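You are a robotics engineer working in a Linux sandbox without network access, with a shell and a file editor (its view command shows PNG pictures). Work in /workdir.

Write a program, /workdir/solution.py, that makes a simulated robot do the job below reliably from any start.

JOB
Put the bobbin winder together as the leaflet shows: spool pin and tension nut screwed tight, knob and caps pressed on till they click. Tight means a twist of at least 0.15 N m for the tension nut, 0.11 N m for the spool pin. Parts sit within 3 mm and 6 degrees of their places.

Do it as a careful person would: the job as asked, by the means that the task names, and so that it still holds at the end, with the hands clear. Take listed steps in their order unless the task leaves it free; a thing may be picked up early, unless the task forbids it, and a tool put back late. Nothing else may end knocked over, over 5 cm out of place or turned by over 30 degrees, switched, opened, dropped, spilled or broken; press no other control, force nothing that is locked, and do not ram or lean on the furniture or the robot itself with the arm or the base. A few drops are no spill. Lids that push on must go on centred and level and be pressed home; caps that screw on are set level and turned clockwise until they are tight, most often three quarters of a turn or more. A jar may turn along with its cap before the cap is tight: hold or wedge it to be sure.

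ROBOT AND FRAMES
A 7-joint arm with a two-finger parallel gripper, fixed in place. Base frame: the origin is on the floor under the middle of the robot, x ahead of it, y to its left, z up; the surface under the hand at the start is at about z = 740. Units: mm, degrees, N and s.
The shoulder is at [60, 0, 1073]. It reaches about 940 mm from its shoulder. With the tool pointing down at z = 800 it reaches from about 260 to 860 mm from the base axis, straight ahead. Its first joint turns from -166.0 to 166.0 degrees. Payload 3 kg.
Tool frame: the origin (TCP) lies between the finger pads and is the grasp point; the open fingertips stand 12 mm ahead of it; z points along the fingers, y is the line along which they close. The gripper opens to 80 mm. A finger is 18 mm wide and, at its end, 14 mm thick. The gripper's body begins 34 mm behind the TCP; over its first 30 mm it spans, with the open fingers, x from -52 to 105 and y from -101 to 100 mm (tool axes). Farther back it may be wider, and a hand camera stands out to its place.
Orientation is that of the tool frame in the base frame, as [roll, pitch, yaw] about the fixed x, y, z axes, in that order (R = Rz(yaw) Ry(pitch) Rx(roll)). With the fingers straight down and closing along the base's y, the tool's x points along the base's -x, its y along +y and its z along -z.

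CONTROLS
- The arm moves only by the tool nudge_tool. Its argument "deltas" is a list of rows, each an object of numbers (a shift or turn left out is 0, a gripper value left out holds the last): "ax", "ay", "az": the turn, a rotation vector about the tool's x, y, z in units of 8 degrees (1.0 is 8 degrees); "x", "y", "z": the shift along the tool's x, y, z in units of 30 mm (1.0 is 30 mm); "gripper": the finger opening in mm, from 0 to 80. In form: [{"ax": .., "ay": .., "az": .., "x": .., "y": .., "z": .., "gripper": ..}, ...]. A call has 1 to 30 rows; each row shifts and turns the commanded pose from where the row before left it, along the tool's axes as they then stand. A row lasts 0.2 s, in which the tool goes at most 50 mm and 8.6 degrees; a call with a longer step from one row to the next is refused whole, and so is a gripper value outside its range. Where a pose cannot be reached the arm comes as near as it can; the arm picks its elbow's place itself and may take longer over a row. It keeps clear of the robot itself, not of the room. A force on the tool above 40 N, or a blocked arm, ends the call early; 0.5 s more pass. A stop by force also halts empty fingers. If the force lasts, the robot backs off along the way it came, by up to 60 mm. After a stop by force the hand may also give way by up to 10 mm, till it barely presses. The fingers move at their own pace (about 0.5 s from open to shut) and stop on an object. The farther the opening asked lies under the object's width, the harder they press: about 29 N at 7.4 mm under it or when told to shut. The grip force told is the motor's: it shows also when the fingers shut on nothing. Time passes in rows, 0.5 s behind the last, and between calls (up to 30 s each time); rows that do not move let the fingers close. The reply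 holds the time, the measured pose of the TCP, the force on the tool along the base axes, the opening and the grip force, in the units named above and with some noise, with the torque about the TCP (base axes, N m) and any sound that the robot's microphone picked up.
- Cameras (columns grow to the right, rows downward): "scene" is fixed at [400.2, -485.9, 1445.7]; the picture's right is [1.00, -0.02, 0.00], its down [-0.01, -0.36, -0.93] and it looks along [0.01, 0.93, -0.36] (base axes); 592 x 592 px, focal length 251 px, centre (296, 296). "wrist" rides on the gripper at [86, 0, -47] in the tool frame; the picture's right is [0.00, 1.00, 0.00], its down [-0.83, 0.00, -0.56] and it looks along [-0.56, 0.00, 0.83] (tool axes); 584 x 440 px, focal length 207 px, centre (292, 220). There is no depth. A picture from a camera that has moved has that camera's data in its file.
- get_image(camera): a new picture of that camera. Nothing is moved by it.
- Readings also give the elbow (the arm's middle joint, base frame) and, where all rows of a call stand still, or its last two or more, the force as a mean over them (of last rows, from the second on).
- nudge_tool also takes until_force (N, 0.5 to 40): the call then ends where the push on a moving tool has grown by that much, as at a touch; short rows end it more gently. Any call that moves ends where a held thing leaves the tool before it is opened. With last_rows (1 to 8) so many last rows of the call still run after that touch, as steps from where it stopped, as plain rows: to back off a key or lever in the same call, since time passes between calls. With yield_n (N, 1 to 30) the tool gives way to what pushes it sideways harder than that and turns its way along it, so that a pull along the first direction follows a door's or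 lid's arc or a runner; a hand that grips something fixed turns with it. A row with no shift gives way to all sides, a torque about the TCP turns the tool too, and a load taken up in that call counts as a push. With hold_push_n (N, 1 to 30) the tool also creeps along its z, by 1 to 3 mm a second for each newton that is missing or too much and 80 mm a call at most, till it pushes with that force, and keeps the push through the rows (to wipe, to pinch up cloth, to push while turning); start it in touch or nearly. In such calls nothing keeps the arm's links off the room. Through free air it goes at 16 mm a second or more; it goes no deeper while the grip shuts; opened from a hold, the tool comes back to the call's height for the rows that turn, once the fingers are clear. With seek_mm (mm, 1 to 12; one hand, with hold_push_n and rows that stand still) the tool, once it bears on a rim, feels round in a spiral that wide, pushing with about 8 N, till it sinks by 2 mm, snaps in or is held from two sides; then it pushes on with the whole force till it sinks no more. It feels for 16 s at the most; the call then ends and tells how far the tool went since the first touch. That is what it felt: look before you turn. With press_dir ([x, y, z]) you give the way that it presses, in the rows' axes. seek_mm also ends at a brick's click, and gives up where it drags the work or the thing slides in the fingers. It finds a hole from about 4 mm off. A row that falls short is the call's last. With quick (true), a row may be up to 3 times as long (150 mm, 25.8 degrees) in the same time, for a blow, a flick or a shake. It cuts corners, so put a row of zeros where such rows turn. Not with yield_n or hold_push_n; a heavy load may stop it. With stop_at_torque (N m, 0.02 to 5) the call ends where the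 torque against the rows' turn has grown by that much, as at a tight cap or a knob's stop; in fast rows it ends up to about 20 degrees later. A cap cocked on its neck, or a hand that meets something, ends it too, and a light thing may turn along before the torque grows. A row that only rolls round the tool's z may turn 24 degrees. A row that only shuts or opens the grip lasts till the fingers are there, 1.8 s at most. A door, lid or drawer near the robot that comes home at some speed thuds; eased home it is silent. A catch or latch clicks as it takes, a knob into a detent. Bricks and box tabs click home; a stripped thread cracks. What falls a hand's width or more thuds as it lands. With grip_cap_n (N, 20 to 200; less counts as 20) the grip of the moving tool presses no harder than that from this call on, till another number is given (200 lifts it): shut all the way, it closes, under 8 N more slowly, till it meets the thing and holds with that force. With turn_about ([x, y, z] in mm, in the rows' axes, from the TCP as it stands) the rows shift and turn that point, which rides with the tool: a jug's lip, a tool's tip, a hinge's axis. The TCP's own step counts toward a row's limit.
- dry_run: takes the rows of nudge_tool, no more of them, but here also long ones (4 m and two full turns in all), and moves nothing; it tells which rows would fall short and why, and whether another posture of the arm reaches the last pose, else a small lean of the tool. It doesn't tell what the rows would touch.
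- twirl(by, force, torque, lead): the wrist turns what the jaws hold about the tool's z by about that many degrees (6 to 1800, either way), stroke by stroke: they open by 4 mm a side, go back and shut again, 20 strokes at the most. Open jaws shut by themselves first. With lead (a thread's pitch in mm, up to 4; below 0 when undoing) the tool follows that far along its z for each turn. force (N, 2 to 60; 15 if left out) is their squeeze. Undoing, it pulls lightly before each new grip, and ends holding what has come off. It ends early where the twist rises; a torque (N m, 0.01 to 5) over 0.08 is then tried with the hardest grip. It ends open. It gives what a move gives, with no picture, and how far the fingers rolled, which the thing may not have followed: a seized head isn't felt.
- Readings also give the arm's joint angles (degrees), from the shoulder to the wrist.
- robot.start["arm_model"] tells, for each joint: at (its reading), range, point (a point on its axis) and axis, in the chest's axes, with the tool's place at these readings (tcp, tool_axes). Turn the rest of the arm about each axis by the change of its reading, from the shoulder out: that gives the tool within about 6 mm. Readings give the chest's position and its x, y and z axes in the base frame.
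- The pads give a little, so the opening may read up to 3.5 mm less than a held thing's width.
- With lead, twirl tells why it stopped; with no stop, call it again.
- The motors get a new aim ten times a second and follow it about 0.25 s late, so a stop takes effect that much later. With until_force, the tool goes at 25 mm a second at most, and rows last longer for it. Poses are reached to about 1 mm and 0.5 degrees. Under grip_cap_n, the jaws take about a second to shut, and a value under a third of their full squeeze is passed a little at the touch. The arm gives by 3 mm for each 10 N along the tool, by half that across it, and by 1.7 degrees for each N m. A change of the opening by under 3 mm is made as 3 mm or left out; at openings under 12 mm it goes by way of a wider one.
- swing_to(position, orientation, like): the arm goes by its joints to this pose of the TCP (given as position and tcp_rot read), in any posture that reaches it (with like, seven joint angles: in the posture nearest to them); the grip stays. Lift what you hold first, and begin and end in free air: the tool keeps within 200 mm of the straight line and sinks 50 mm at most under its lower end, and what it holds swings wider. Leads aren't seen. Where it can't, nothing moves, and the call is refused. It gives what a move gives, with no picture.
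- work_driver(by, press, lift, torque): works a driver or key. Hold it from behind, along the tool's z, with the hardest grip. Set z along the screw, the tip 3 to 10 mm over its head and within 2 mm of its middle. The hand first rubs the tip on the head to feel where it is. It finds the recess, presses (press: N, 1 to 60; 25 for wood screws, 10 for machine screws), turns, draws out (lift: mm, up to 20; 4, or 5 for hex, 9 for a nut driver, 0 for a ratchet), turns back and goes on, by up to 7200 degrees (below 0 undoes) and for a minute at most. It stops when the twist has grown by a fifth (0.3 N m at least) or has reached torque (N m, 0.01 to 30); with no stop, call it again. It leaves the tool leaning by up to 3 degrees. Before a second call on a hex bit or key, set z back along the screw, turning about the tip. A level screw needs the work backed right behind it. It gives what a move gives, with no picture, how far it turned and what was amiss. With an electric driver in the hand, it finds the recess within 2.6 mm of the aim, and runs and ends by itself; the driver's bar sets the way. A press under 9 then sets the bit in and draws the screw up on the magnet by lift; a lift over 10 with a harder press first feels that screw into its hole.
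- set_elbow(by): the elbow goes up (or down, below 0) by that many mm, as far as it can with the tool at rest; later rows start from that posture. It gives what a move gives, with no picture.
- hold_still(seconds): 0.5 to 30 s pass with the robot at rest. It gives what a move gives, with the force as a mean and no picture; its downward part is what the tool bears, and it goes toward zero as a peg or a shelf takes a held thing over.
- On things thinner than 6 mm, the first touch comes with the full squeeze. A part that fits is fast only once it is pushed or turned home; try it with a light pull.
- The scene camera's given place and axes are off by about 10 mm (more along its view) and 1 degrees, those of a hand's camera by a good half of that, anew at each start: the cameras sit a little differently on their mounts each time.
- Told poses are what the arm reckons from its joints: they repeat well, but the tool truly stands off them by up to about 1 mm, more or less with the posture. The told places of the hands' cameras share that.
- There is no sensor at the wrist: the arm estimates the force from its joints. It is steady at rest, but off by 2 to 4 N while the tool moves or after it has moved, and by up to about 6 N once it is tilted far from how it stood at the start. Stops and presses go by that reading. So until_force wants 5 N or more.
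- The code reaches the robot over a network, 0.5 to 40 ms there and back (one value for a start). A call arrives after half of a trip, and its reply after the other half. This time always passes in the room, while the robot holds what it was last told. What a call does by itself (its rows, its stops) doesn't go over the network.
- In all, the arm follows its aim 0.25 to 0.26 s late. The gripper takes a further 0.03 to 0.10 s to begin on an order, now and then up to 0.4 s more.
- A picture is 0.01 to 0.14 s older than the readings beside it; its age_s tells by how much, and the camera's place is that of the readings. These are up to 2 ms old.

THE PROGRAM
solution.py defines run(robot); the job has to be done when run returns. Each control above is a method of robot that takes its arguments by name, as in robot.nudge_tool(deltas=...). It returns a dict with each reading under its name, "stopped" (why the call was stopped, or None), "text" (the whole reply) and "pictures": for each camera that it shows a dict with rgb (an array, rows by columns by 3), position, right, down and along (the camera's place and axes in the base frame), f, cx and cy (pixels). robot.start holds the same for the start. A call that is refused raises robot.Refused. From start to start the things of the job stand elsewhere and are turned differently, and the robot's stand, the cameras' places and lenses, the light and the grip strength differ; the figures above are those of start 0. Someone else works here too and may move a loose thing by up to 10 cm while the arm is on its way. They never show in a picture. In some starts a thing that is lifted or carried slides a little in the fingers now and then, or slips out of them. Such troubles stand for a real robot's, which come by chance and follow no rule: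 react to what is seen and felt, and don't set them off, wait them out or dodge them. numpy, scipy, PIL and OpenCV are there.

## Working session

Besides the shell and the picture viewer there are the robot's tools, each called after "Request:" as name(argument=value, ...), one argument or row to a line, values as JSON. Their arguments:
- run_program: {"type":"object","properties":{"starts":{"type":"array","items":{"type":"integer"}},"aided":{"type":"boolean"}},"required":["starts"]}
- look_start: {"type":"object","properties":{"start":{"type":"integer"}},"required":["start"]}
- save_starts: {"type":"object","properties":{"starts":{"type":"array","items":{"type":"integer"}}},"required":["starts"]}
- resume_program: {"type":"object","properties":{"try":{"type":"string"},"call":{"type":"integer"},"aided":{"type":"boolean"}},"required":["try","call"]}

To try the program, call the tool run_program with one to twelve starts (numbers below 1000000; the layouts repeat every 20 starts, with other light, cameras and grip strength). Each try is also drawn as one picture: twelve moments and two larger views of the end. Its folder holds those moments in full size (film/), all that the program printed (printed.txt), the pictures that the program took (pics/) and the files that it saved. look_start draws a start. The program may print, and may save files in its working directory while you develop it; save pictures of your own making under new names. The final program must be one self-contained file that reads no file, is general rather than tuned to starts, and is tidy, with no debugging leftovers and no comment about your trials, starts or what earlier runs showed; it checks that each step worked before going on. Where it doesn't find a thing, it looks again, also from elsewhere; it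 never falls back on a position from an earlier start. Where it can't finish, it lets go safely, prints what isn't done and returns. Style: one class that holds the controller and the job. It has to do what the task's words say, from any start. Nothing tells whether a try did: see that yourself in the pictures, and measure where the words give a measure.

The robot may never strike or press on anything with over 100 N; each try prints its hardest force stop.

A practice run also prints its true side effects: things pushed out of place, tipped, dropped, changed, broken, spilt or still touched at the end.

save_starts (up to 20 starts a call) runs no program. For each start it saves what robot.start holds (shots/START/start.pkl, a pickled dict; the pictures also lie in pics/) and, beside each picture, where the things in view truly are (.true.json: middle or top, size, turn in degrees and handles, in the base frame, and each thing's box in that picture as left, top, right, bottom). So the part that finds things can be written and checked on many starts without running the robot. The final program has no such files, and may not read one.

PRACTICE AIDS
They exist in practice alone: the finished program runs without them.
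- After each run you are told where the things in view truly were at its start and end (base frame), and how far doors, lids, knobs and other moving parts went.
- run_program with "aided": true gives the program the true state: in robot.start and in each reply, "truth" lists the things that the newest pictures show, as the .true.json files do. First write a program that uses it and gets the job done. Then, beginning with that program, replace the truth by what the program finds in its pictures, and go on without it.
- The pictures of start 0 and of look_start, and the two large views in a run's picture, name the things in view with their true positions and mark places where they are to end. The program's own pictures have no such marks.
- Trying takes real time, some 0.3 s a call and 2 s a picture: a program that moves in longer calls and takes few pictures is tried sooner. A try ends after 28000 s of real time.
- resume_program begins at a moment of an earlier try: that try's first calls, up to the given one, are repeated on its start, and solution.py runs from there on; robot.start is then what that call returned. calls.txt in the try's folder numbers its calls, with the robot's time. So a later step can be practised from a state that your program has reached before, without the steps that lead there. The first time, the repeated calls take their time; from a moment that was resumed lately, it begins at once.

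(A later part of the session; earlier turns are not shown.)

```bash
cd /workdir && sed -n 1,330p src/i_job.py
```

```text
# ---------------------------------------------------------------------------- the controller and the job

ATTEMPTS = 6
WRIST_MIDDLE = -45.0
FOREARM_LEAN = 32.0
STILL = {"x": 0.0}
CALIBRATION_POSES = (((0, 110, 200), 90, 22), ((-90, 110, 185), 40, 10), ((-50, 125, 215), 0, 0),
                     ((0, 100, 235), 90, -20), ((50, 125, 215), 180, 0), ((90, 110, 185), 140, 10),
                     ((0, 110, 160), 90, 0), ((60, -10, 150), 90, 0), ((-60, -10, 150), 90, 0))
SURVEY_SPOTS = ((-120, 45), (-240, 45), (-240, -85), (-120, -85), (0, -85), (120, -85), (240, -85), (240, 45),
                (120, 45), (0, 45))


class WinderAssembly:
    """Finds the kit and its parts, and fits them one by one. A RuntimeError is a mishap worth another attempt."""

    def __init__(self, robot):
        self.robot = robot
        self.kit = pose((0, 0, 0))  # the kit frame in the robot's frame; all other poses are in the kit frame
        self.plate = pose((0, 0, 0))
        self.crank = 0.0  # the wheel's turn on the plate
        self.loose, self.fitted = [], []  # sightings of parts; steps whose parts are on their posts
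        self.held = self.taken_from = self.wood = None
        self.least_width = 0.0  # under this opening, the held part is gone
        self.clarity = 1.0  # the support that a true fit of the plate has with this camera
        self.clicked = False
        self.note(robot.start)
        view = make_view(robot.start["pictures"]["wrist"], self.kit)
        self.mount = np.r_[(view.eye - self.tool.origin) @ view.axes, 0, 0, 0]

    # ---- moving

    def note(self, reply):
        self.reply, self.width = reply, reply["width"]
        axes = Rotation.from_euler("xyz", reply["tcp_rot"], degrees=True).as_matrix()
        self.tool = relative(self.kit, pose(reply["position"], axes))
        for sound in str(reply.get("heard")).split(", "):
            self.clicked = sound in ("snap", "click") or self.clicked and sound != "pop"
        return reply["stopped"]

    def rows(self, way, pace, turn_pace=8.0):
        """Rows for nudge_tool that lead through the poses in straight lines."""
        rows, last = [], self.tool
        for goal in way:
            start, leg = last, relative(last, goal)
            count = int(max(np.linalg.norm(leg.origin) / pace, np.linalg.norm(spin_of(leg.axes)) / turn_pace)) + 1
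            for share in np.arange(1, count + 1) / count:
                at = toward(start, goal, share)
                row, last = relative(last, at), at
                rows.append(dict(zip(("x", "y", "z", "ax", "ay", "az"),
                                     np.r_[row.origin / 30, spin_of(row.axes) / 8].tolist())))
        return rows

    def nudge(self, rows, **options):
        """Runs rows, and tells why they were stopped if they were."""
        for first in range(0, len(rows), 30):
            stopped = self.note(self.robot.nudge_tool(deltas=rows[first:first + 30], **options))
            if self.held and self.width < self.least_width:
                raise RuntimeError(f"the {self.held.name} has slipped in the fingers")
            if stopped:
                return stopped

    def glide(self, *way, pace=40):
        """Moves through free air."""
        stopped = self.nudge(self.rows(way, pace) + [STILL] * 2)
        error = relative(self.tool, way[-1])
        if stopped or np.linalg.norm(error.origin) > 10 or np.linalg.norm(spin_of(error.axes)) > 5:
            raise RuntimeError(f"the arm fell short of its aim ({stopped or 'out of reach'})")

    def feel(self, goal, force=7, pace=1.0):
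        """Moves to a pose unless something is in the way, and tells whether it got there."""
        for _ in range(5):
            before = self.tool.origin
            if not self.nudge(self.rows([goal], pace), until_force=force):
                return True
            if np.linalg.norm(self.tool.origin - before) < 0.7:
                break
        return False

    def settle(self, goal):
        """Takes out what is left of the error at a pose."""
        for _ in range(4):
            error = relative(self.tool, goal)
            if abs(error.origin).max() < 0.45 and abs(spin_of(error.axes)).max() < 0.4:
                return
            self.glide(compose(self.tool, pose(error.origin * 0.7, error.axes)))

    def grip(self, width):
        if abs(self.width - width) > 1.5:
            self.note(self.robot.nudge_tool(deltas=[{"gripper": float(width)}, STILL]))

    def bearing(self, tool):
        """The direction in which a tool pose lies from the robot."""
        return heading(tool.origin - inverse(self.kit).origin)

    def wrist_cost(self, tool):
        """Grows steeply toward the ends of the last joint's turn, both at a pose and with the hand swung down."""
        forearm = hand_axes(self.bearing(tool), FOREARM_LEAN)[:, 2] @ tool.axes
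        turns = vec(heading(forearm * (-1, 1, 1)), self.bearing(tool) - yaw_of(tool))
        off_middle = abs(wrap(turns - WRIST_MIDDLE)).max()
        return 0.1 * (off_middle / 150) ** 2 + (max(off_middle - 135, 0) / 20) ** 2

    def crossing(self, goal, height, count=12):
        """Poses from over the tool to over goal, no lower than height, turning the way that the wrist allows."""
        ends = []
        for tool, about in ((self.tool, -self.reply["joint angles"][6]), (goal, -WRIST_MIDDLE)):
            about += self.bearing(tool)
            swing = spin_of(upright_to(-tool.axes[:, 2]))
            ends.append(np.r_[tool.origin[:2], max(tool.origin[2], height), about + wrap(yaw_of(tool) - about), swing])
        return [pose(p[:3], spun(p[4:]) @ hand_axes(p[3])) for p in np.linspace(*ends, count)]

    def free_crossing(self, goal):
        """The lowest crossing that keeps the hand, and what it holds, clear of everything."""
        boxes, things = self.boxes(), self.obstacles()
        for height in range(60, 260, 15):
            way = self.crossing(goal, height, 24)
            if all(hand_room(tool, boxes, things).min() > 12 for tool in way):
                break
        return way

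    def travel(self, goal):
        """Goes up, across and down to a pose. The elbow drifts as the hand turns, and is raised again on the way."""
        way = self.free_crossing(goal)
        for leg in (way[:1], way[2::3], [goal]):
            move = relative(self.tool, leg[-1])
            if np.linalg.norm(move.origin) + np.linalg.norm(spin_of(move.axes)) > 1.5:
                self.glide(*leg, pace=30 if self.held else 45)
            _, shoulder, upper_arm = self.reply["joint angles"][:3]
            if leg[-1] is way[-1] and abs(upper_arm) > 25 and shoulder > 15:
                self.note(self.robot.set_elbow(by=200))

    def first_in_reach(self, options, limit=np.inf):
        """Of (cost, tool poses, ...) options under a limit, the cheapest whose poses the arm reaches from above."""
        refused = []
        for option in sorted((option for option in options if option[0] < limit), key=lambda option: option[0]):
            turns = np.array([tool.axes for tool in option[1]])
            if all(abs(turns - other).max() > 0.12 for other in refused):
                ways = [self.crossing(tool, 130, 6) + [tool] for tool in option[1]]
                if not any("would fall short" in self.robot.dry_run(deltas=self.rows(way, 400, 90)) for way in ways):
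                    return option
                refused.append(turns)

    def best_of(self, options):
        option = self.first_in_reach(options)
        if not option:
            raise RuntimeError("there is no room for the hand")
        return option[1:]

    # ---- what stands where

    def seat_of(self, step):
        """The pose on the plate in which a step's part ends."""
        wheel = pose(AXLE.at, turn(UP, self.crank))
        foot = place(wheel, CRANK_PIN.at * (1, 1, 0)) if step.post is CRANK_PIN else step.post.at
        return pose(foot + UP * step.seat, wheel.axes)

    def over_seat(self, step, height):
        """The pose of a step's part on its post, with its bottom at a height over the plate."""
        return raised(compose(self.plate, self.seat_of(step)), height - step.seat)

    def solids(self):
        """The posts and the fitted parts, as they stand on the plate."""
        stack = [(step.part, self.seat_of(step).origin) for step in self.fitted]
        stack += [(CRANK_PIN, place(self.seat_of(WHEEL), CRANK_PIN.at))] * bool(self.fitted)
        return [*POSTS, *(shape(*solid.profile, at=at) for solid, at in stack)]

    def fitted_parts(self):
        return [thing(step.name, self.over_seat(step, step.seat)) for step in self.fitted]

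    def obstacles(self, but=None):
        """Points on the posts and on the parts that are not in the hand."""
        parts = self.fitted_parts() + [seen for seen in self.loose if seen is not but]
        return np.concatenate([place(self.plate, POST_SKINS), *map(points_of, parts)])

    def boxes(self):
        """The hand as it is now, with what it holds."""
        if not self.held:
            return hand_boxes(self.width)
        points = points_of(self.held)
        return np.r_[hand_boxes(self.width), [[points.min(0), points.max(0)]]]

    # ---- looking

    def look(self):
        picture = self.robot.get_image(camera="wrist")["pictures"]["wrist"]
        view = make_view(picture, self.kit, self.tool, self.width)
        apply_mount(view, self.mount)
        view.clear = clear_of_hand(view, 2)
        if self.held:
            blot(view.clear, view, place(self.tool, points_of(self.held)))
        return view

    def look_at(self, point, yaw, sideways):
        """A near view of a point from as low as there is room, with the camera so far to the side of it."""
        boxes, things, options = self.boxes(), self.obstacles(), []
        for swing in (0, 30, -30, 60, -60, 120, -120):
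            axes = hand_axes(yaw + swing)
            for height in range(35, 160, 10):
                tool = pose(point + UP * height + axes[:, 0] * (sideways - CAMERA[0]), axes)
                if hand_room(tool, boxes, things).min() > 14:
                    options.append((height / 100 + abs(swing) / 200 + self.wrist_cost(tool), [tool]))
                    break
        self.travel(self.best_of(options)[0][0])
        return self.look()

    def adopt_frame(self, kit):
        self.kit = kit
        self.note(self.reply)

    def find_kit(self):
        """Finds the plate roughly: in the first pictures, or else by looking about from above."""
        robot_frame = pose((0, 0, 0))
        views = [make_view(picture, robot_frame) for picture in self.robot.start["pictures"].values()]
        score, kit = max(map(match_plate, views), key=lambda match: match[0])
        self.glide(raised(self.tool, max(BOARD_Z + 350 - self.tool.origin[2], 1)))
        lookouts = [pose(turn(UP, way) @ (500, 0, BOARD_Z), turn(UP, way - 90)) for way in (50, 15, 85, -20, -55)]
        for guess in [kit, *lookouts] if score > 0.25 else lookouts:
            self.adopt_frame(guess)
            self.glide(*self.crossing(pose((0, 0, 350), hand_axes(90)), 0))
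            score, kit = match_plate(make_view(self.robot.get_image(camera="wrist")["pictures"]["wrist"], robot_frame))
            if score > 0.5:
                return self.adopt_frame(kit)
        raise RuntimeError("the winder's base plate is nowhere to be seen")

    def calibrate(self):
        """Learns the wrist camera's mount from views of the leaflet, and then the exact kit frame."""
        views = []
        for lift in (0, 25, 50):
            for at, yaw, lean in CALIBRATION_POSES:
                self.glide(pose(at + UP * lift, hand_axes(yaw, lean)))
                views.append(self.look())
            self.mount, error = calibrate_mount(views, self.mount)
            plate, support = fit_plate(POSTS, self.plate, views)
            if error < 0.2 and support > 0.35:
                self.wood, self.clarity = wood_colour(views), support
                return self.adopt_frame(compose(self.kit, pose(plate.origin, turn(UP, heading(plate.axes[:, 0])))))
        raise RuntimeError("the views of the leaflet and the plate do not agree")

    def find_plate_again(self):
        """The board slides more easily than the plate does on it: moves the kit frame along with the plate."""
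        views = []
        for spot in ((-30, -40, 150), (-30, 45, 150)):
            self.travel(pose(spot, hand_axes(90)))
            views.append(self.look())
        self.follow_plate(views, reach=35)
        twist = heading(self.plate.axes[:, 0])
        move = pose(self.plate.origin * (1, 1, 0), turn(UP, twist - np.clip(twist, -1.5, 1.5)))
        self.plate = relative(move, self.plate)
        self.adopt_frame(compose(self.kit, move))

    def survey(self, attempt=0):
        """Finds the loose parts, from other places at each further attempt."""
        yaw, shift = ((90, (0, 0)), (60, (-25, 20)), (120, (25, -15)), (150, (-30, 10)))[attempt % 4]
        views = []
        for spot in SURVEY_SPOTS:
            self.travel(pose((*np.add(spot, shift), 150), hand_axes(yaw)))
            views.append(self.look())
            describe(views[-1], self.wood)
            hide_known(views[-1], self.fitted_parts())
            for post in POSTS:
                blot(views[-1].open, views[-1], place(self.plate, skin(post)))
        self.loose = find_parts([step.name for step in STEPS[len(self.fitted):]], views)

    def follow_plate(self, views, reach=7):
        """Keeps track of the plate, which is free to slide, and of the wheel's turn on it."""
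        plate, support = fit_plate(self.solids(), self.plate, views, 0.6 * self.clarity, reach)
        if support < 0.4 * self.clarity or np.linalg.norm(plate.origin - self.plate.origin) > 2 * reach:
            raise RuntimeError("the plate is not where it was")
        self.plate = plate
        if self.fitted:
            handle = KNOB.part if KNOB in self.fitted else CRANK_PIN
            wheel, support = find_crank(self.over_seat(WHEEL, WHEEL.seat), handle, views, (0, 8, -8, 16, -16))
            if support > 0.4:
                self.crank = heading(within(self.plate, place(wheel, CRANK_PIN.at)) - AXLE.at)

    def follow_held(self, view):
        """Keeps track of the held part, which may slide in the fingers."""
        near = SimpleNamespace(**vars(view) | {"clear": clear_of_hand(view, 0)})
        guess = compose(self.tool, self.held.at)
        at, support = fit_outline(outline_of([PARTS[self.held.name]]), guess, [near], within(guess, self.tool.origin),
                                  (3, 1, 3, 0.3, 5, 0.01), (6, 4, 3, 2, 1.5, 1.25, 1.25), frame=self.tool.axes)
        if support > 0.5 and np.linalg.norm(at.origin - guess.origin) > 2:
            self.held.at = relative(self.tool, at)

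    def gap_under(self, step):
        """How far a step's part stands over its seat, by near views; None if they do not show it on its post."""
        self.grip(80)
        top = place(self.over_seat(step, step.seat), UP * step.part.height)
        views = [self.look_at(top, yaw_of(self.tool), 86)]
        views.append(self.look_at(top - UP * 20, yaw_of(self.tool), 125))
        self.follow_plate(views)
        fits = [refit(thing(step.name, self.over_seat(step, height)), views, (1, 1, 2, 1, 1, 0.01))
                for height in np.arange(step.seat, step.rest + 4, 3)]
        best = max(fits, key=lambda fit: fit.score)
        return best.at.origin[2] - self.over_seat(step, step.seat).origin[2] if best.score > 0.4 else None

    # ---- fetching a part and putting it on its post

    def cost_of(self, tool, width, things):
        return way_in_cost(tool, width, things) + self.wrist_cost(tool)

    def seatings(self, step, held, things):
        """(cost, [tool pose]) options for bringing a part, held like that, down on its post."""
        target = self.over_seat(step, step.rest + (3 if abs(held.axes[2, 2]) < 0.98 else 1))
        tools = [compose(pose(target.origin, target.axes @ turn(UP, spin)), inverse(held))
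                 for spin in ((0,) if step.part.extras else range(0, 360, 10))]
        return [(self.cost_of(tool, step.part.girth + 10, things), [tool]) for tool in tools]

    def grasps(self, seen, holds_of, but=None):
        """(cost, [tool pose], part pose, opening) options for taking a part, cheapest first."""
        holds = [(*hold, at) for at in readings(seen) for hold in holds_of(PARTS[seen.name], at)]
        things, options, least = self.obstacles(but), [], np.inf
        for cost, tool, gripped, span, at in sorted(holds, key=lambda hold: hold[0]):
            if cost > least + 1.2:
                break
            for play, extra in ((12, 0), (7, 0.3)):
                total = cost + extra + self.cost_of(tool, span + play, things)
                if total < np.inf and (gripped is at or slides_free(seen.name, at, gripped, self.obstacles(seen))):
                    options.append((total, [tool], gripped, span + play))
                    least = min(least, total)
        return sorted(options, key=lambda option: option[0])

    def with_seating(self, seen, options):
        """(cost, [tool pose], part pose, ...) options, each with the cost added of going on to the part's post."""
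        step = next(step for step in STEPS[len(self.fitted):] if step.name == seen.name)
        things, costs, whole = self.obstacles(but=seen), {}, []
        for cost, way, at, *rest in options:
            held = relative(way[0], at)
```

```bash
cd /workdir && sed -n 331,650p src/i_job.py
```

```text
            kind = tuple(np.round(np.r_[held.axes[:, 2] * 30, held.origin[2] / 6])) + (cost,) * len(step.part.extras)
            if kind not in costs:
                costs[kind] = min(option[0] for option in self.seatings(step, held, things))
            whole.append((cost + costs[kind], way, at, *rest))
        return whole

    def better_spots(self, seen, rest):
        """(cost, pose) of the places on the board where a part, let go in that pose to settle at the tilt rest,
        is then easiest to take."""
        part, things, tilt = PARTS[seen.name], self.obstacles(but=seen), tilt_of(seen.at)
        release, options = rest + 18 * (tilt > rest + 45), []
        for spot, way in product(open_spots(things, 6), range(0, 360, 30)):
            at, dropped = laid_on_ground(part, spot, way, rest), laid_on_ground(part, spot, way, release)
            holds = holds_across(part, at, (rest - 42, rest - 26)) if rest else holds_from_above(part, at)[::4]
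            options += [(cost + self.cost_of(tool, span + 12, things), [tool], at, dropped)
                        for cost, tool, _, span in holds]
        options = [option for option in options if option[0] < np.inf]
        spots = {}
        for (cost, *_), (whole, *_, dropped) in zip(options, self.with_seating(seen, options)):
            spots.setdefault(id(dropped), []).append((min(whole, cost + 5), dropped))
        return sorted((min(spot, key=lambda way: way[0]) for spot in spots.values()), key=lambda spot: spot[0])[:20]

    def ways_to_better_spot(self, seen):
        """Grasps with a second tool pose that lays a part down, or stands it up, where it is easier to take."""
        things, tilt, options = self.obstacles(but=seen), tilt_of(seen.at), []
        rest = min(PARTS[seen.name].rests, key=lambda rest: abs(rest - tilt))
        spots = self.better_spots(seen, rest)
        if rest and tilt < 135:
            spots += [(cost + 2, target) for cost, target in self.better_spots(seen, 0)]
        for (cost, way, at, width), (later, target) in product(self.grasps(seen, holds_for_moving)[:40], spots):
            tool = compose(target, relative(at, way[0]))
            if tilt_of(tool) > 115:
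                options.append((cost + later + self.cost_of(raised(tool, 1), width, things), way + [tool], at, width))
        return options

    def measure(self, seen):
        """Puts a loose part's exact pose, from near views, in the place of its rough one."""
        others, views = [other for other in self.loose if other is not seen] + self.fitted_parts(), []
        self.grip(80)
        for swing, sideways in ((None, 15), (0, 86), (80, 86)):
            top = np.r_[middle_of(seen)[:2], points_of(seen)[:, 2].max()]
            views.append(self.look_at(top, 90 if swing is None else yaw_of(self.tool) + swing, sideways))
            if len(views) > 1:
                exact = measure_part(seen, views, others, self.wood)
                if not exact:
                    raise RuntimeError(f"the {seen.name} is not where it was")
                seen.at = exact.at
                if tilt_of(seen.at) < 0.5:
                    break
        if PARTS[seen.name].extras:
            seen.at = find_crank(seen.at, CRANK_PIN, views, range(0, 360, 8))[0]

    def take(self, seen, way, at, width):
        """Grips a part, which then has the pose at, with the tool at the way's first pose, and lifts it."""
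        part, tool = PARTS[seen.name], way[0]
        by_touch = part.band[1] < 3
        near = withdrawn(tool, max(points_of(seen)[:, 2].max() + 18 - tool.origin[2], 15))
        self.grip(width)
        self.travel(near)
        self.settle(near)
        self.feel(withdrawn(tool, 4), pace=2.5)
        self.feel(raised(tool, -2.5 if by_touch else 0), 6, 0.5)
        if self.tool.origin[2] > tool.origin[2] + 2.5:
            raise RuntimeError(f"something is in the way of the {seen.name}")
        self.grip(0)
        self.least_width = part.girth * 0.8 - 1
        if not self.least_width < self.width < width - 3:
            raise RuntimeError(f"the fingers have missed the {seen.name}")
        error = relative(self.tool, tool)
        error = pose(error.origin * (1, 0, not by_touch), spun(spin_of(error.axes) * (0, 1, 0)))
        self.loose = [other for other in self.loose if other is not seen]
        self.held, self.taken_from = thing(seen.name, compose(error, relative(tool, at))), self.tool
        self.glide(withdrawn(self.tool, 20), pace=10)

    def set_down(self, tool):
        """Lowers the held part till it touches, with the tool at about that pose, and lets go of it."""
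        self.travel(withdrawn(tool, 25))
        self.feel(withdrawn(tool, 4), pace=2.5)
        self.feel(raised(tool, -1.5), 6, 0.5)
        self.loose.append(thing(self.held.name, compose(self.tool, self.held.at)))
        self.let_go()

    def make_room(self, seen):
        """Moves the neighbour that is in a part's way, or else the fallen part itself; tells whether it could."""
        def cost_without(other):
            return min((option[0] for option in self.grasps(seen, holds_for_moving, other)), default=np.inf)

        near = [other for other in self.loose if other is not seen and 10 < PARTS[other.name].height
                and np.linalg.norm(middle_of(other) - middle_of(seen)) < 130]
        bar = cost_without(None) - 1
        for other in [other for other in near if cost_without(other) < bar] + [seen] * bool(tilt_of(seen.at) > 25):
            if other is not seen:
                self.measure(other)
            option = self.first_in_reach(self.ways_to_better_spot(other))
            if option:
                self.take(other, *option[1:])
                self.set_down(option[1][1])
                return True
        return False

    def drag(self, seen):
        """Slides a part out into the open under the shut fingertips, where they find no room to take it."""
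        things = self.obstacles(but=seen)
        starts = sorted(((self.cost_of(tool, 0, things), tool) for tool in fingertips_on(seen)), key=lambda s: s[0])
        options = []
        for (cost, tool), (later, shift) in product(starts[:12], slides(seen, things)[:12]):
            way = [shifted(tool, shift * share) for share in np.linspace(0, 1, 7)]
            options.append((later + max(cost, *(self.cost_of(at, 0, things) for at in way[1:])), way[::6], shift))
        (tool, _), shift = self.best_of(options)
        self.grip(0)
        self.travel(raised(tool, 20))
        self.feel(raised(tool, -4), 6)
        self.nudge(self.rows([shifted(self.tool, shift)], 3.5), hold_push_n=7, press_dir=(-self.tool.axes[2]).tolist())
        self.nudge(self.rows([raised(self.tool, 35)], 15))
        seen.at = shifted(seen.at, shift)

    def fetch(self, step):
        """Takes up the step's part in a way that suits its post, after making room for that if need be."""
        for bearable in (3, 3.5, 4, 5, 6, np.inf):
            sightings = [seen for seen in self.loose if seen.name == step.name]
            if not sightings:
                raise RuntimeError(f"the {step.name} is not to be seen")
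            seen = max(sightings, key=lambda seen: seen.score)
            self.measure(seen)
            ways = self.with_seating(seen, self.grasps(seen, holds_for_post))
            option = self.first_in_reach(ways, bearable)
            if option or not self.make_room(seen):
                option = option or self.first_in_reach(ways, max(bearable, 6))
                if option:
                    return self.take(seen, *option[1:])
                self.drag(seen)
        raise RuntimeError("there is no room for the hand")

    def let_go(self):
        """Opens the fingers a little and draws them up and off."""
        self.held = None
        self.grip(min(self.width + 11, 80))
        self.nudge(self.rows([withdrawn(self.tool, 35)], 15))

    def insert(self, step):
        """Slides the held part down its post and lets go of it."""
        tool = self.best_of(self.seatings(step, self.held.at, self.obstacles()))[0][0]
        upright = compose(tool, self.held.at).axes

        def carrying(height):
            return compose(pose(self.over_seat(step, height).origin, upright), inverse(self.held.at))

        def height():
            return place(self.tool, self.held.at.origin)[2] - self.over_seat(step, 0).origin[2]

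        views = [self.look_at(self.over_seat(step, step.entry).origin, yaw_of(tool), 15)]
        self.travel(carrying(step.entry + 16))
        views.append(self.look())
        self.follow_plate(views)
        self.follow_held(views[-1])
        self.fitted.append(step)
        entered = step.entry - min((step.entry - step.rest) / 2, 5)
        if self.feel(carrying(step.entry + 3), pace=2):
            self.settle(carrying(step.entry + 3))
            self.feel(carrying(step.rest - 1.5))
        if height() > entered:
            self.nudge([STILL] * 5, hold_push_n=8, seek_mm=4, press_dir=(-self.tool.axes[2]).tolist())
            self.feel(raised(self.tool, min(step.rest - 1.5 - height(), -1)))
        if height() > entered:
            self.fitted.pop()
            raise RuntimeError(f"the {step.name} does not go on its post")
        self.let_go()

    def put_on(self, step):
        """Gets a part onto its post and sees that it is there. One that slips over its post may well land on it."""
        if step not in self.fitted:
            self.fetch(step)
            self.insert(step)
        if self.gap_under(step) is None:
            self.fitted.pop()
            raise RuntimeError(f"the {step.name} is not on its post")

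    def free_hand(self):
        """Puts back what is still in the fingers, and opens them."""
        if self.held and self.width > 2:
            self.least_width = 2
            self.set_down(self.taken_from)
        else:
            self.let_go()
        self.grip(80)

    def take_stock(self, attempt):
        self.find_plate_again()
        self.survey(attempt)

    # ---- making a part fast

    def go_over(self, point, width, lean=0.0, sweep=(0,), yaws=range(0, 360, 10)):
        """Brings the TCP down to a point on the assembly, with room to turn through the sweep; gives its poses."""
        things, options = self.obstacles(), []
        for yaw in yaws:
            way = [pose(point, hand_axes(yaw + swing, lean)) for swing in sweep]
            cost = max(self.cost_of(tool, width, things) for tool in way)
            options.append((cost + abs(wrap(yaw - yaw_of(self.tool))) / 2000, way))
        way = self.best_of(options)[0]
        self.grip(width)
        self.travel(raised(way[0], 30))
        self.settle(raised(way[0], 30))
        if not self.feel(way[0], pace=2.5):
            raise RuntimeError("something is in the way of the fingers")
        self.settle(way[0])
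        return way

    def align(self, step):
        """The wheel turns freely: brings its crank back in line with the plate by shutting the fingers on it there."""
        if abs(self.crank) > 2.5:
            height = KNOB.part.grip if KNOB in self.fitted else FINGERTIP + 3
            self.go_over(place(self.plate, AXLE.at + CRANK_PIN.at + UP * (step.seat + height)), 56,
                         yaws=(0, 180, 15, -15, 165, 195))
            self.grip(0)
            self.let_go()
            self.crank = 0.0
            if self.gap_under(step) is None or abs(self.crank) > 4:
                raise RuntimeError("the crank does not point along the plate")

    def press(self, step):
        """Presses a part with the shut fingertips till it has clicked and is down."""
        home = place(self.over_seat(step, step.seat), UP * (step.part.height + FINGERTIP))
        tool = self.go_over(home + UP * 6, 0)[0]
        for force in (33, 40, 40):
            self.nudge(self.rows([raised(tool, -34)], 1.2), until_force=force)
            gap = self.tool.origin[2] - home[2]
            if self.clicked and gap < 1.5:
                break
        self.glide(raised(self.tool, 25), pace=15)
        if gap > (2.8 if self.clicked else 1.0):
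            raise RuntimeError(f"the {step.name} has not clicked home")

    def run_down(self, step, force, torque):
        """Twirls a part down its thread till it stops with about that twist."""
        gap = self.gap_under(step)
        start = self.over_seat(step, step.rest if gap is None else step.seat + gap)
        self.go_over(place(start, UP * step.part.grip), step.part.girth + 12)
        for _ in range(7):
            stopped = self.note(self.robot.twirl(by=900, force=force, torque=torque, lead=1.0))
            if stopped:
                break
        self.glide(raised(self.tool, 45), pace=15)
        gap = self.gap_under(step)
        if not stopped or gap is None or gap > 1.5:
            raise RuntimeError(f"the {step.name} is not screwed down")
        return stopped

    def screw_by_rim(self, step):
        if "torque asked for" not in self.run_down(step, 20, 0.25):
            raise RuntimeError(f"the fingers slip on the {step.name}")

    def screw_by_shaft(self, step):
        """The thin shaft slips in the pads before it is tight, so the last of the turn is given at the knurl."""
        self.run_down(step, 25, 0.07)
        way = self.go_over(place(self.over_seat(step, step.seat), UP * 16.5), 36, -47, (0, -14, -28))
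        self.grip(0)
        stopped = self.nudge(self.rows(way[2:], 5, 1.5), stop_at_torque=0.25)
        if wrap(yaw_of(self.tool) - yaw_of(way[1])) > 1:  # the torque is told only roughly: half the turn is the least
            self.nudge(self.rows(way[1:2], 5, 1.5))
        self.let_go()
        if not stopped:
            raise RuntimeError(f"the {step.name} has not come tight")

    # ---- the job

    def persist(self, action, step, take_stock=False):
        """Tries an action till it works, freeing the hand after each mishap."""
        for attempt in range(ATTEMPTS):
            try:
                if attempt:
                    self.free_hand()
                if attempt and take_stock:
                    self.take_stock(attempt)
                return action(step)
            except (RuntimeError, self.robot.Refused) as mishap:
                print(f"{step.name}: {mishap}")
        raise RuntimeError(f"no way was found to fit the {step.name}")

    def carry_out(self, step):
        finishes = {"press": self.press, "screw by the rim": self.screw_by_rim,
                    "screw by the shaft": self.screw_by_shaft}
        self.clicked = False
        self.persist(self.put_on, step, take_stock=True)
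        if step.finish:
            self.persist(finishes[step.finish], step)
        self.persist(self.align, WHEEL)

    def retire(self):
        """Takes the hand clear of the work, empty."""
        try:
            self.free_hand()
            self.travel(pose((0, -60, 220), hand_axes(90)))
        except (RuntimeError, self.robot.Refused):
            self.let_go()

    def assemble(self):
        to_do = list(STEPS)
        try:
            self.find_kit()
            self.calibrate()
            self.survey()
            while to_do:
                self.carry_out(to_do[0])
                to_do.pop(0)
            self.persist(self.gap_under, KNOB)
            self.persist(self.align, WHEEL)
            print("The bobbin winder is assembled.")
        except (RuntimeError, self.robot.Refused) as failure:
            print(f"Stopped: {failure}. Not done: {', '.join(step.name for step in to_do) or 'the last check'}.")
        self.retire()


def run(robot):
    WinderAssembly(robot).assemble()
```

```bash
cd /workdir && cat dev/debug.py dev/mkresume.py dev/plan.py dev/lib.py dev/diag.py dev/absent.py dev/held.py; cat dev/lg.sh
```

```text
# ---- practice-only logging
import pickle as _pk, time as _t, traceback as _tb
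np.set_printoptions(precision=2,suppress=True,linewidth=220)
_T0=_t.time(); _L=open('log.txt','w'); _V=[]; _S=SimpleNamespace(n=0,w=None,stack=[],truth={},snaps=[])
def log(*a): print(*a,file=_L,flush=True)
def _p(p): return '%s yaw %.0f lean %.0f'%(p.origin,yaw_of(p),180-tilt_of(p))
class _R:
    def __init__(s,r): s.r=r; s.start=r.start; s.Refused=r.Refused
    def __getattr__(s,name):
        def f(**k):
            o=getattr(s.r,name)(**k); _S.n+=1; w=_S.w
            if name=='dry_run':
                if 'would fall short' in o: log('    dry',o['text'][:150])
            elif name=='get_image':
                for t in o.get('truth') or []: _S.truth.setdefault(t['name'],{})[0]=t
                _S.last=o.get('truth')
            else:
                x={a:b for a,b in o.items() if a not in('stopped','text','clock','position','tcp_rot','contact_force','wrist_torque','width','gripper_force','joint angles','elbow','pictures','truth','chest position','chest axes',"joints allow a turn about the tool's z of",'mean force','stops so far') and not a.startswith('stopped in')}
                kk={a:b for a,b in k.items() if a not in('deltas','press_dir')}
                g=k.get('deltas',[{}])[0].get('gripper')
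                if kk or x or o['stopped'] or g is not None: log('    #%d t%.0f'%(_S.n,o['clock']),name[:5],kk or '','' if g is None else 'g%.0f'%g,within(w.kit,o['position']),'F',o['contact_force'],'Tz',o['wrist_torque'][2],'w',o['width'],(o['stopped'] or '').replace('the force on the tool changed by as much as was asked','F').split(';')[0][:70],x or '')
            return o
        return f
def _wrap(name,show=None,pre=None):
    f=getattr(WinderAssembly,name)
    def g(s,*a,**k):
        _S.stack.append(name); t=_t.process_time()
        if pre: pre(s,*a,**k)
        try: r=f(s,*a,**k)
        except Exception as e:
            if len(_S.stack)==1 or not hasattr(e,'seen'): log('!! #%d'%_S.n,name,repr(e)); e.seen=1
            raise
        finally: _S.stack.pop()
        if show: show(s,r,_t.process_time()-t,*a,**k)
        return r
    setattr(WinderAssembly,name,g)
def _fn(name,show):
    f=globals()[name]
    def g(*a,**k):
        r=f(*a,**k); show(r,*a,**k); return r
    globals()[name]=g
def _look(s,v,t):
    v.n=_S.n; _V.append(dict(n=_S.n,tag='/'.join(_S.stack),step=getattr(_S,'step',''),rgb=v.rgb.astype(np.uint8),f=v.f,centre=v.centre,tool=v.tool,width=v.width,eye=v.eye,axes=v.axes,told_axes=v.told_axes,clear=v.clear,held=s.held and thing(s.held.name,s.held.at),plate=s.plate,crank=s.crank,fitted=len(s.fitted),truth=_S.last,loose=[thing(x.name,x.at,x.score) for x in s.loose]))
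def _head(s,step,*a):
    _S.step=step.name; log('==',_S.stack[-1],step.name,'#%d t%.0f real %.0f'%(_S.n,s.reply['clock'],_t.time()-_T0))
    _S.snaps.append((_S.n,_S.stack[-1],STEPS.index(step) if step.name!='tension disc' else len(s.fitted),_pk.dumps({k:(len(v) if k=='fitted' else v) for k,v in vars(s).items() if k not in('robot','reply')})))
_wrap('look',_look)
for _n in('put_on','align','press','screw_by_rim','screw_by_shaft','recover'): _wrap(_n,pre=_head)
for _n in('fetch','insert','run_down','find_kit'): _wrap(_n)
_wrap('calibrate',lambda s,r,t:log('kit',s.kit.origin,heading(s.kit.axes[:,0]),'mount',s.mount,'q %.2f'%_S.pq,'#%d'%_S.n))
_wrap('survey',lambda s,r,t,*a:log('survey #%d'%_S.n,'; '.join('%s %.0f,%.0f t%.0f %.2f'%(x.name.split()[-1],*middle_of(x)[:2],tilt_of(x.at),x.score) for x in s.loose)))
_wrap('take',pre=lambda s,seen,way,at,wd:log('  grasp',seen.name,_p(way[0]),'in part',within(at,way[0].origin),'open %.0f'%wd,'room',hand_room(way[0],hand_boxes(wd),s.obstacles())))
_wrap('set_down',pre=lambda s,tool:log('  set down',_p(tool)))
_wrap('with_seating',lambda s,r,t,*a:log('  direct cost %.2f (%.0fs)'%(min([o[0] for o in r],default=np.inf),t)))
_wrap('ways_to_better_spot',lambda s,r,t,*a:log('  move cost %.2f (%.0fs)'%(min([o[0] for o in r],default=np.inf),t)))
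_wrap('settle',lambda s,r,t,g:log('    settled',g.origin-s.tool.origin,_p(g),'q',*[round(q) for q in s.reply['joint angles']]))
_wrap('follow_plate',lambda s,r,t,v:log('  plate',s.plate.origin,'%.2f crank %.1f q %.2f (%.0fs)'%(heading(s.plate.axes[:,0]),s.crank,_S.pq,t)))
_fn('fit_plate',lambda r,*a:setattr(_S,'pq',r[1]))
_wrap('gap_under',lambda s,r,t,step:log('  gap',r and round(r,2),'q',_S.q[-2:]))
def _pre_held(s,v): _S.h=s.held.at
_wrap('follow_held',lambda s,r,t,v:log('  held',_S.h.origin,'fit',within(s.tool,_S.fit.origin),'tilt %.1f'%angle_between(_S.h.axes[:,2],_S.fit.axes[:,2]@s.tool.axes),'q',_S.q[-1],'ADOPTED' if s.held.at is not _S.h else ''),pre=_pre_held)
_wrap('let_go',pre=lambda s:s.held and log('  bottom at %.1f'%(place(s.tool,s.held.at.origin)[2]-PLATE)))
def _fit(r,*a,**k): _S.fit=r[0]; _S.qs=(getattr(_S,'qs',[])+[round(float(r[1]),2)])[-6:]; _S.q=_S.qs
_fn('fit_outline',_fit)
_fn('measure_part',lambda r,seen,*a:log('  measured',r and (r.at.origin,'tilt %.1f head %.0f q %.2f'%(tilt_of(r.at),heading(r.at.axes[:,2]),r.score),'moved',middle_of(r)-middle_of(seen))))
def run(robot):
    w=_S.w=WinderAssembly.__new__(WinderAssembly)
    try:
        if 'RESUME' in globals(): RESUME(w,_R(robot))
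        else: w.__init__(_R(robot)); w.assemble()
    except Exception: log(_tb.format_exc()); print(_tb.format_exc()[-600:])
    finally:
        log('end #%d t%.0f'%(_S.n,w.reply['clock']))
        _pk.dump(dict(views=_V,kit=w.kit,wood=w.wood,snaps=_S.snaps),open('rec.pkl','wb'))
# usage: mkresume.py run_start call [last step index]
import sys,pickle,base64,subprocess
run,call=sys.argv[1],int(sys.argv[2]); last=int(sys.argv[3]) if len(sys.argv)>3 else 12
d=pickle.load(open('/workdir/runs/%s/rec.pkl'%run,'rb'))
n,phase,idx,state=[s for s in d['snaps'] if s[0]==call][0]
open('/workdir/dev/_resume.py','w').write('''
def RESUME(w,robot):
    import base64
    st=_pk.loads(base64.b64decode(%r)); st['fitted']=list(STEPS[:st['fitted']]); w.robot=robot
    w.least_width=0; w.left_at=None; w.clarity=0.6; vars(w).update(st); _S.last=None; _S.n=0; w.note(robot.start)
    phase=%r; i=len(w.fitted)-(phase not in('put_on','recover'))
    try:
        for k,step in enumerate(STEPS[i:%d]):
            if k or phase in('put_on','recover'):
                w.clicked=False
                if not k and phase=='recover': w.recover(step,1)
                w.persist(w.put_on,step,w.recover)
            w.finish(step)
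        w.travel(pose((0,-60,220),hand_axes(90))); print('resume done')
    except RuntimeError as e: print('Stopped',e)
'''.replace('_S.n=0','_S.n=%d'%call)%(base64.b64encode(state),phase,last+1))
subprocess.run(['/workdir/build.sh','dev/_resume.py'])
from diag import *
sl=lambda p: -np.degrees(np.arcsin(p.axes[2,0]))
for L in map(int,sys.argv[1:]):
    w,_,_,f=setup(L,'drive wheel')
    w.measure=lambda seen:None
    def take(seen,way,at,wd):
        tool=way[0]; room=hand_room(tool,hand_boxes(wd),w.obstacles())
        w.msg='%2d %-14s t%3.0f pick %4.0f/%3.0f h%.0f w%.0f %s'%(L,seen.name,tilt_of(seen.at),yaw_of(tool),sl(tool),within(at,tool.origin)[2],wd,room.round(0))
        w.dull=tilt_of(seen.at)<40 and room[2]>7 and room[1]>1.4
        w.loose=[r for r in w.loose if r is not seen]; w.held=thing(seen.name,relative(tool,at))
    def set_down(tool):
        w.loose.append(thing(w.held.name,compose(tool,w.held.at))); w.held=None
        print(w.msg,'MOVE to',middle_of(w.loose[-1]).round(0),'head %.0f'%heading(w.loose[-1].at.axes[:,2]))
    w.take=take; w.set_down=set_down
    for st in STEPS:
        t=time.time()
        try:
            w.fetch(st)
            c,(put,)=min(w.seatings(st,w.held.at,w.obstacles()),key=lambda o:o[0])
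            if not w.dull: print(w.msg,'put %4.0f/%3.0f c%.1f'%(yaw_of(put),sl(put),c),'%.0fs'%(time.time()-t))
        except RuntimeError as e:
            print(L,st.name,'FAIL',e); seen=[r for r in w.loose if r.name==st.name][0]; w.loose=[r for r in w.loose if r is not seen]
        w.held=None; w.fitted.append(st)
import glob,pickle,time,sys,os,json
for f in sorted(glob.glob('/workdir/src/*.py')): exec(open(f).read())
from mont import mont
np.set_printoptions(precision=2,suppress=True,linewidth=200)
def files(): return sorted(glob.glob('/workdir/runs/00[678]*/survey.pkl'),key=lambda f:int(f.split('start')[1].split('/')[0])%20)
def lay(f): return int(f.split('start')[1].split('/')[0])
def load(f):
    d=pickle.load(open(f,'rb')); k=pickle.load(open(f[:-4]+'_kit.pkl','rb')); m=np.load(f[:-4]+'_mount.npy'); V=[]
    for v in d['views']:
        w=make_view(v['pic'],k,relative(k,pose(v['pos'],v['axes'])),v['width']); w.tag=v['tag']; apply_mount(w,m); w.clear=clear_of_hand(w,3); V.append(w)
    return d,V,k
def tele(v,t,half,n=300):
    z=unit(t-v.eye); x=unit(np.cross(z,UP)+1e-6); y=np.cross(z,x); d=np.linalg.norm(t-v.eye)
    g=(np.arange(n)-(n-1)/2)*2*half/n
    im=sample(v.rgb,project(v,t+g[None,:,None]*x+g[:,None,None]*y),cv2.INTER_CUBIC).clip(0,255).astype(np.uint8)[...,::-1].copy()
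    def pr(Q):
        q=(Q-v.eye)@np.array([x,y,z]).T
        return q[...,:2]/q[...,2:]*d*n/2/half+(n-1)/2
    return im,pr
def overlay(v,outline,at,t,half,n=300,sp=None):
    im,pr=tele(v,t,half,n)
    for p in pr(place(at,outline(within(at,v.eye),sp or half/14)[0])):
        if abs(p).max()<2000: cv2.circle(im,(int(p[0]*16),int(p[1]*16)),9,(0,255,0),-1,cv2.LINE_AA,4)
    return im
def truths(d):
    T={}
    for v in d['views']:
        for t in v['truth'] or []: T[(t['name'],tuple(np.round(np.array(t['centre'])/12)) if t['name']=='tension disc' else 0)]=t
    return list(T.values())
def rec0(run):
    d=pickle.load(open(glob.glob('/workdir/runs/%s*/rec.pkl'%run)[0],'rb')); V=[]; k=d['kit']
    for v in d['views']:
        w=make_view(v['pic'],k,relative(k,pose(v['pos'],v['axes'])),v['width']); w.tag=v['tag']; apply_mount(w,d['mount']); w.clear=clear_of_hand(w,2); w.truth=v.get('truth'); V.append(w)
    return d,V
def rec(run):
    f=sorted(glob.glob('/workdir/runs/%s*/rec.pkl'%run))[0]; d=pickle.load(open(f,'rb')); V=[]
    for v in d['views']:
        v=SimpleNamespace(**v); v.rgb=v.rgb.astype(np.float32); V.append(v)
    return d,V
from lib import *
def setup(L,upto):
    class Fake:
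        def dry_run(s,**k): return {}
    f=[f for f in files()[1:] if lay(f)%20==L][0]
    k=pickle.load(open(f[:-4]+'_kit.pkl','rb')); R=pickle.load(open(f[:-4]+'_det.pkl','rb'))
    w=WinderAssembly.__new__(WinderAssembly); w.robot=Fake(); w.kit=k; w.plate=pose((0,0,0)); w.crank=0; w.fitted=[]; w.held=None; w.width=80
    w.tool=pose((0,0,150),hand_axes(90)); w.reply={'joint angles':[0]*7}
    for r in R:
        P=PARTS[r.name]; t=tilt_of(r.at)
        if t<15 or 'spring' in r.name: t=0
        if t>70: t=P.rests[1]
        h=heading(r.at.axes[:,2]) if t else 0; a=laid(P,middle_of(r),h,t); r.at=laid(P,lowered(P,middle_of(r)[None],a.axes[:,2])[0],h,t)
    w.loose=R
    for st in STEPS:
        seen=[r for r in w.loose if r.name==st.name][0]
        if st.name==upto: return w,st,seen,f
        w.loose=[r for r in w.loose if r is not seen]; w.fitted.append(st)
if __name__=='__main__':
    ims=[]
    for L,n in ((5,'tension spring'),(18,'crank knob'),(11,'crank knob'),(7,'tension spring')):
        w,st,seen,f=setup(L,n); P=st.part
        print(L,n,middle_of(seen),heading(seen.at.axes[:,2]),[(r.name,middle_of(r).round(0).tolist()) for r in w.loose if np.linalg.norm(middle_of(r)-middle_of(seen))<130 and r is not seen])
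        H=[(hand_room(t,hand_boxes(sp+7),w.obstacles()),t,sp) for at in readings(seen) for c,t,a,sp in holds_for_moving(P,at)]
        H.sort(key=lambda h:-min(h[0]-(-1,.8,3)))
        for r,t,sp in H[:4]: print('   ',r,'yaw %.0f lean %.0f span %.0f'%(yaw_of(t),-np.degrees(np.arcsin(t.axes[2,0])),sp),t.origin)
        d,V,k=load(f); v=min([v for v in V if v.tag=='survey'],key=lambda v:np.linalg.norm(v.eye-middle_of(seen))+1000*(sample(v.clear,project(v,middle_of(seen)[None]))[0]==0))
        ims.append(tele(v,middle_of(seen),90,450)[0])
    cv2.imwrite('v/a.png',np.vstack([np.hstack(ims[:2]),np.hstack(ims[2:])]))
from lib import *
from collections import defaultdict
R=defaultdict(list)
for f in sorted(glob.glob('/workdir/runs/%s*/rec.pkl'%sys.argv[1]))[int(sys.argv[2])::2]:
    d,V=rec(f.split('/')[-2])
    G=[v for v in V if 'gap_under' in v.tag]
    for a,b in zip(G[::2],G[1::2]):
        if not a.tag.startswith('put_on') and STEPS[a.fitted-1].name!='spool pin': continue
        if a.tag.startswith('put_on') and STEPS[a.fitted-1].name=='spool pin': continue
        w=WinderAssembly.__new__(WinderAssembly); w.plate=a.plate; w.crank=a.crank; w.fitted=list(STEPS[:a.fitted])
        w.plate=fit_plate(w.solids(),w.plate,[a,b],0.35)[0]
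        for k,lab in ((a.fitted-1,'on'),(a.fitted,'absent')):
            if k>12: continue
            step=STEPS[k]
            if lab=='absent' and step.post is not STEPS[k-1].post: continue
            fits=[refit(thing(step.name,w.over_seat(step,h)),[a,b],(1,1,2,1,1,0.01)) for h in np.arange(step.seat,step.rest+4,3)]
            best=max(fits,key=lambda x:x.score); R[k,step.name,lab].append('%.2f/%.1f'%(best.score,best.at.origin[2]-w.over_seat(step,step.seat).origin[2]))
for k in sorted(R): print(*k,' '.join(R[k][:7]))
import re,sys,glob,numpy as np
from collections import defaultdict
R=defaultdict(list)
for f in sorted(glob.glob('/workdir/runs/%s*/log.txt'%sys.argv[1])):
    s=f.split('start')[1].split('/')[0]; step=''
    for l in open(f):
        if l.startswith('=='): step=' '.join(l.split()[2:4]); ph=l.split()[1]
        m=re.match(r'  held \[(.*)\] fit \[(.*)\] tilt (\S+) q (\S+)',l)
        if m:
            a,b=[np.array(x.split(),float) for x in m.groups()[:2]]; d=b-a; R[step,'q'].append(float(m.group(4))); R[step,'dx'].append(d[0]); R[step,'dz'].append(d[2])
            if np.linalg.norm(d)>1.6 or float(m.group(3))>3 or float(m.group(4))<0.4: print(s,step,d.round(1),l[l.index('tilt'):].strip())
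        if 'seek' in l: print(s,step,'SEEK',l[l.index('}')+1:].strip()[:200])
        m=re.match(r'  gap (\S+) q',l)
        if m and ph=='put_on': R[step,'gap'].append(np.nan if m.group(1)=='None' else float(m.group(1)))
        m=re.match(r'  bottom at (\S+)',l)
        if m and ph=='put_on' and float(m.group(1))>0: R[step,'bot'].append(float(m.group(1)))
        m=re.match(r'  plate .* q (\S+)',l)
        if m: R[step,'pq'].append(float(m.group(1)))
for step in dict.fromkeys(k[0] for k in R):
    print('%-15s'%step,' '.join('%s %.2f..%.2f'%(k,np.nanmin(R[step,k]),np.nanmax(R[step,k])) for k in('q','dx','dz','gap','bot','pq') if R[step,k]))
#!/bin/sh
# lg.sh run from to : compact log between call numbers
awk -v a=$2 -v b=$3 '{ if (match($0,/#[0-9]+/)) n=substr($0,RSTART+1,RLENGTH-1)+0; if (n>=a && n<=b) print }' /workdir/runs/$1*/log.txt | grep -v "settled\|set_e" | sed -E "s/nudge \{'until_force': ([0-9]+)\}/F\1/; s/stopped in row ([0-9]+): F/stop\1/; s/Tz [-0-9.]+//; s/array//g; s/ t[0-9]+ / /; s/RuntimeError//; s/'//g; s/real [0-9]+//" | grep -v "^!! #[0-9]* put_on" | tr -s ' ' | cut -c1-${4:-170}
```

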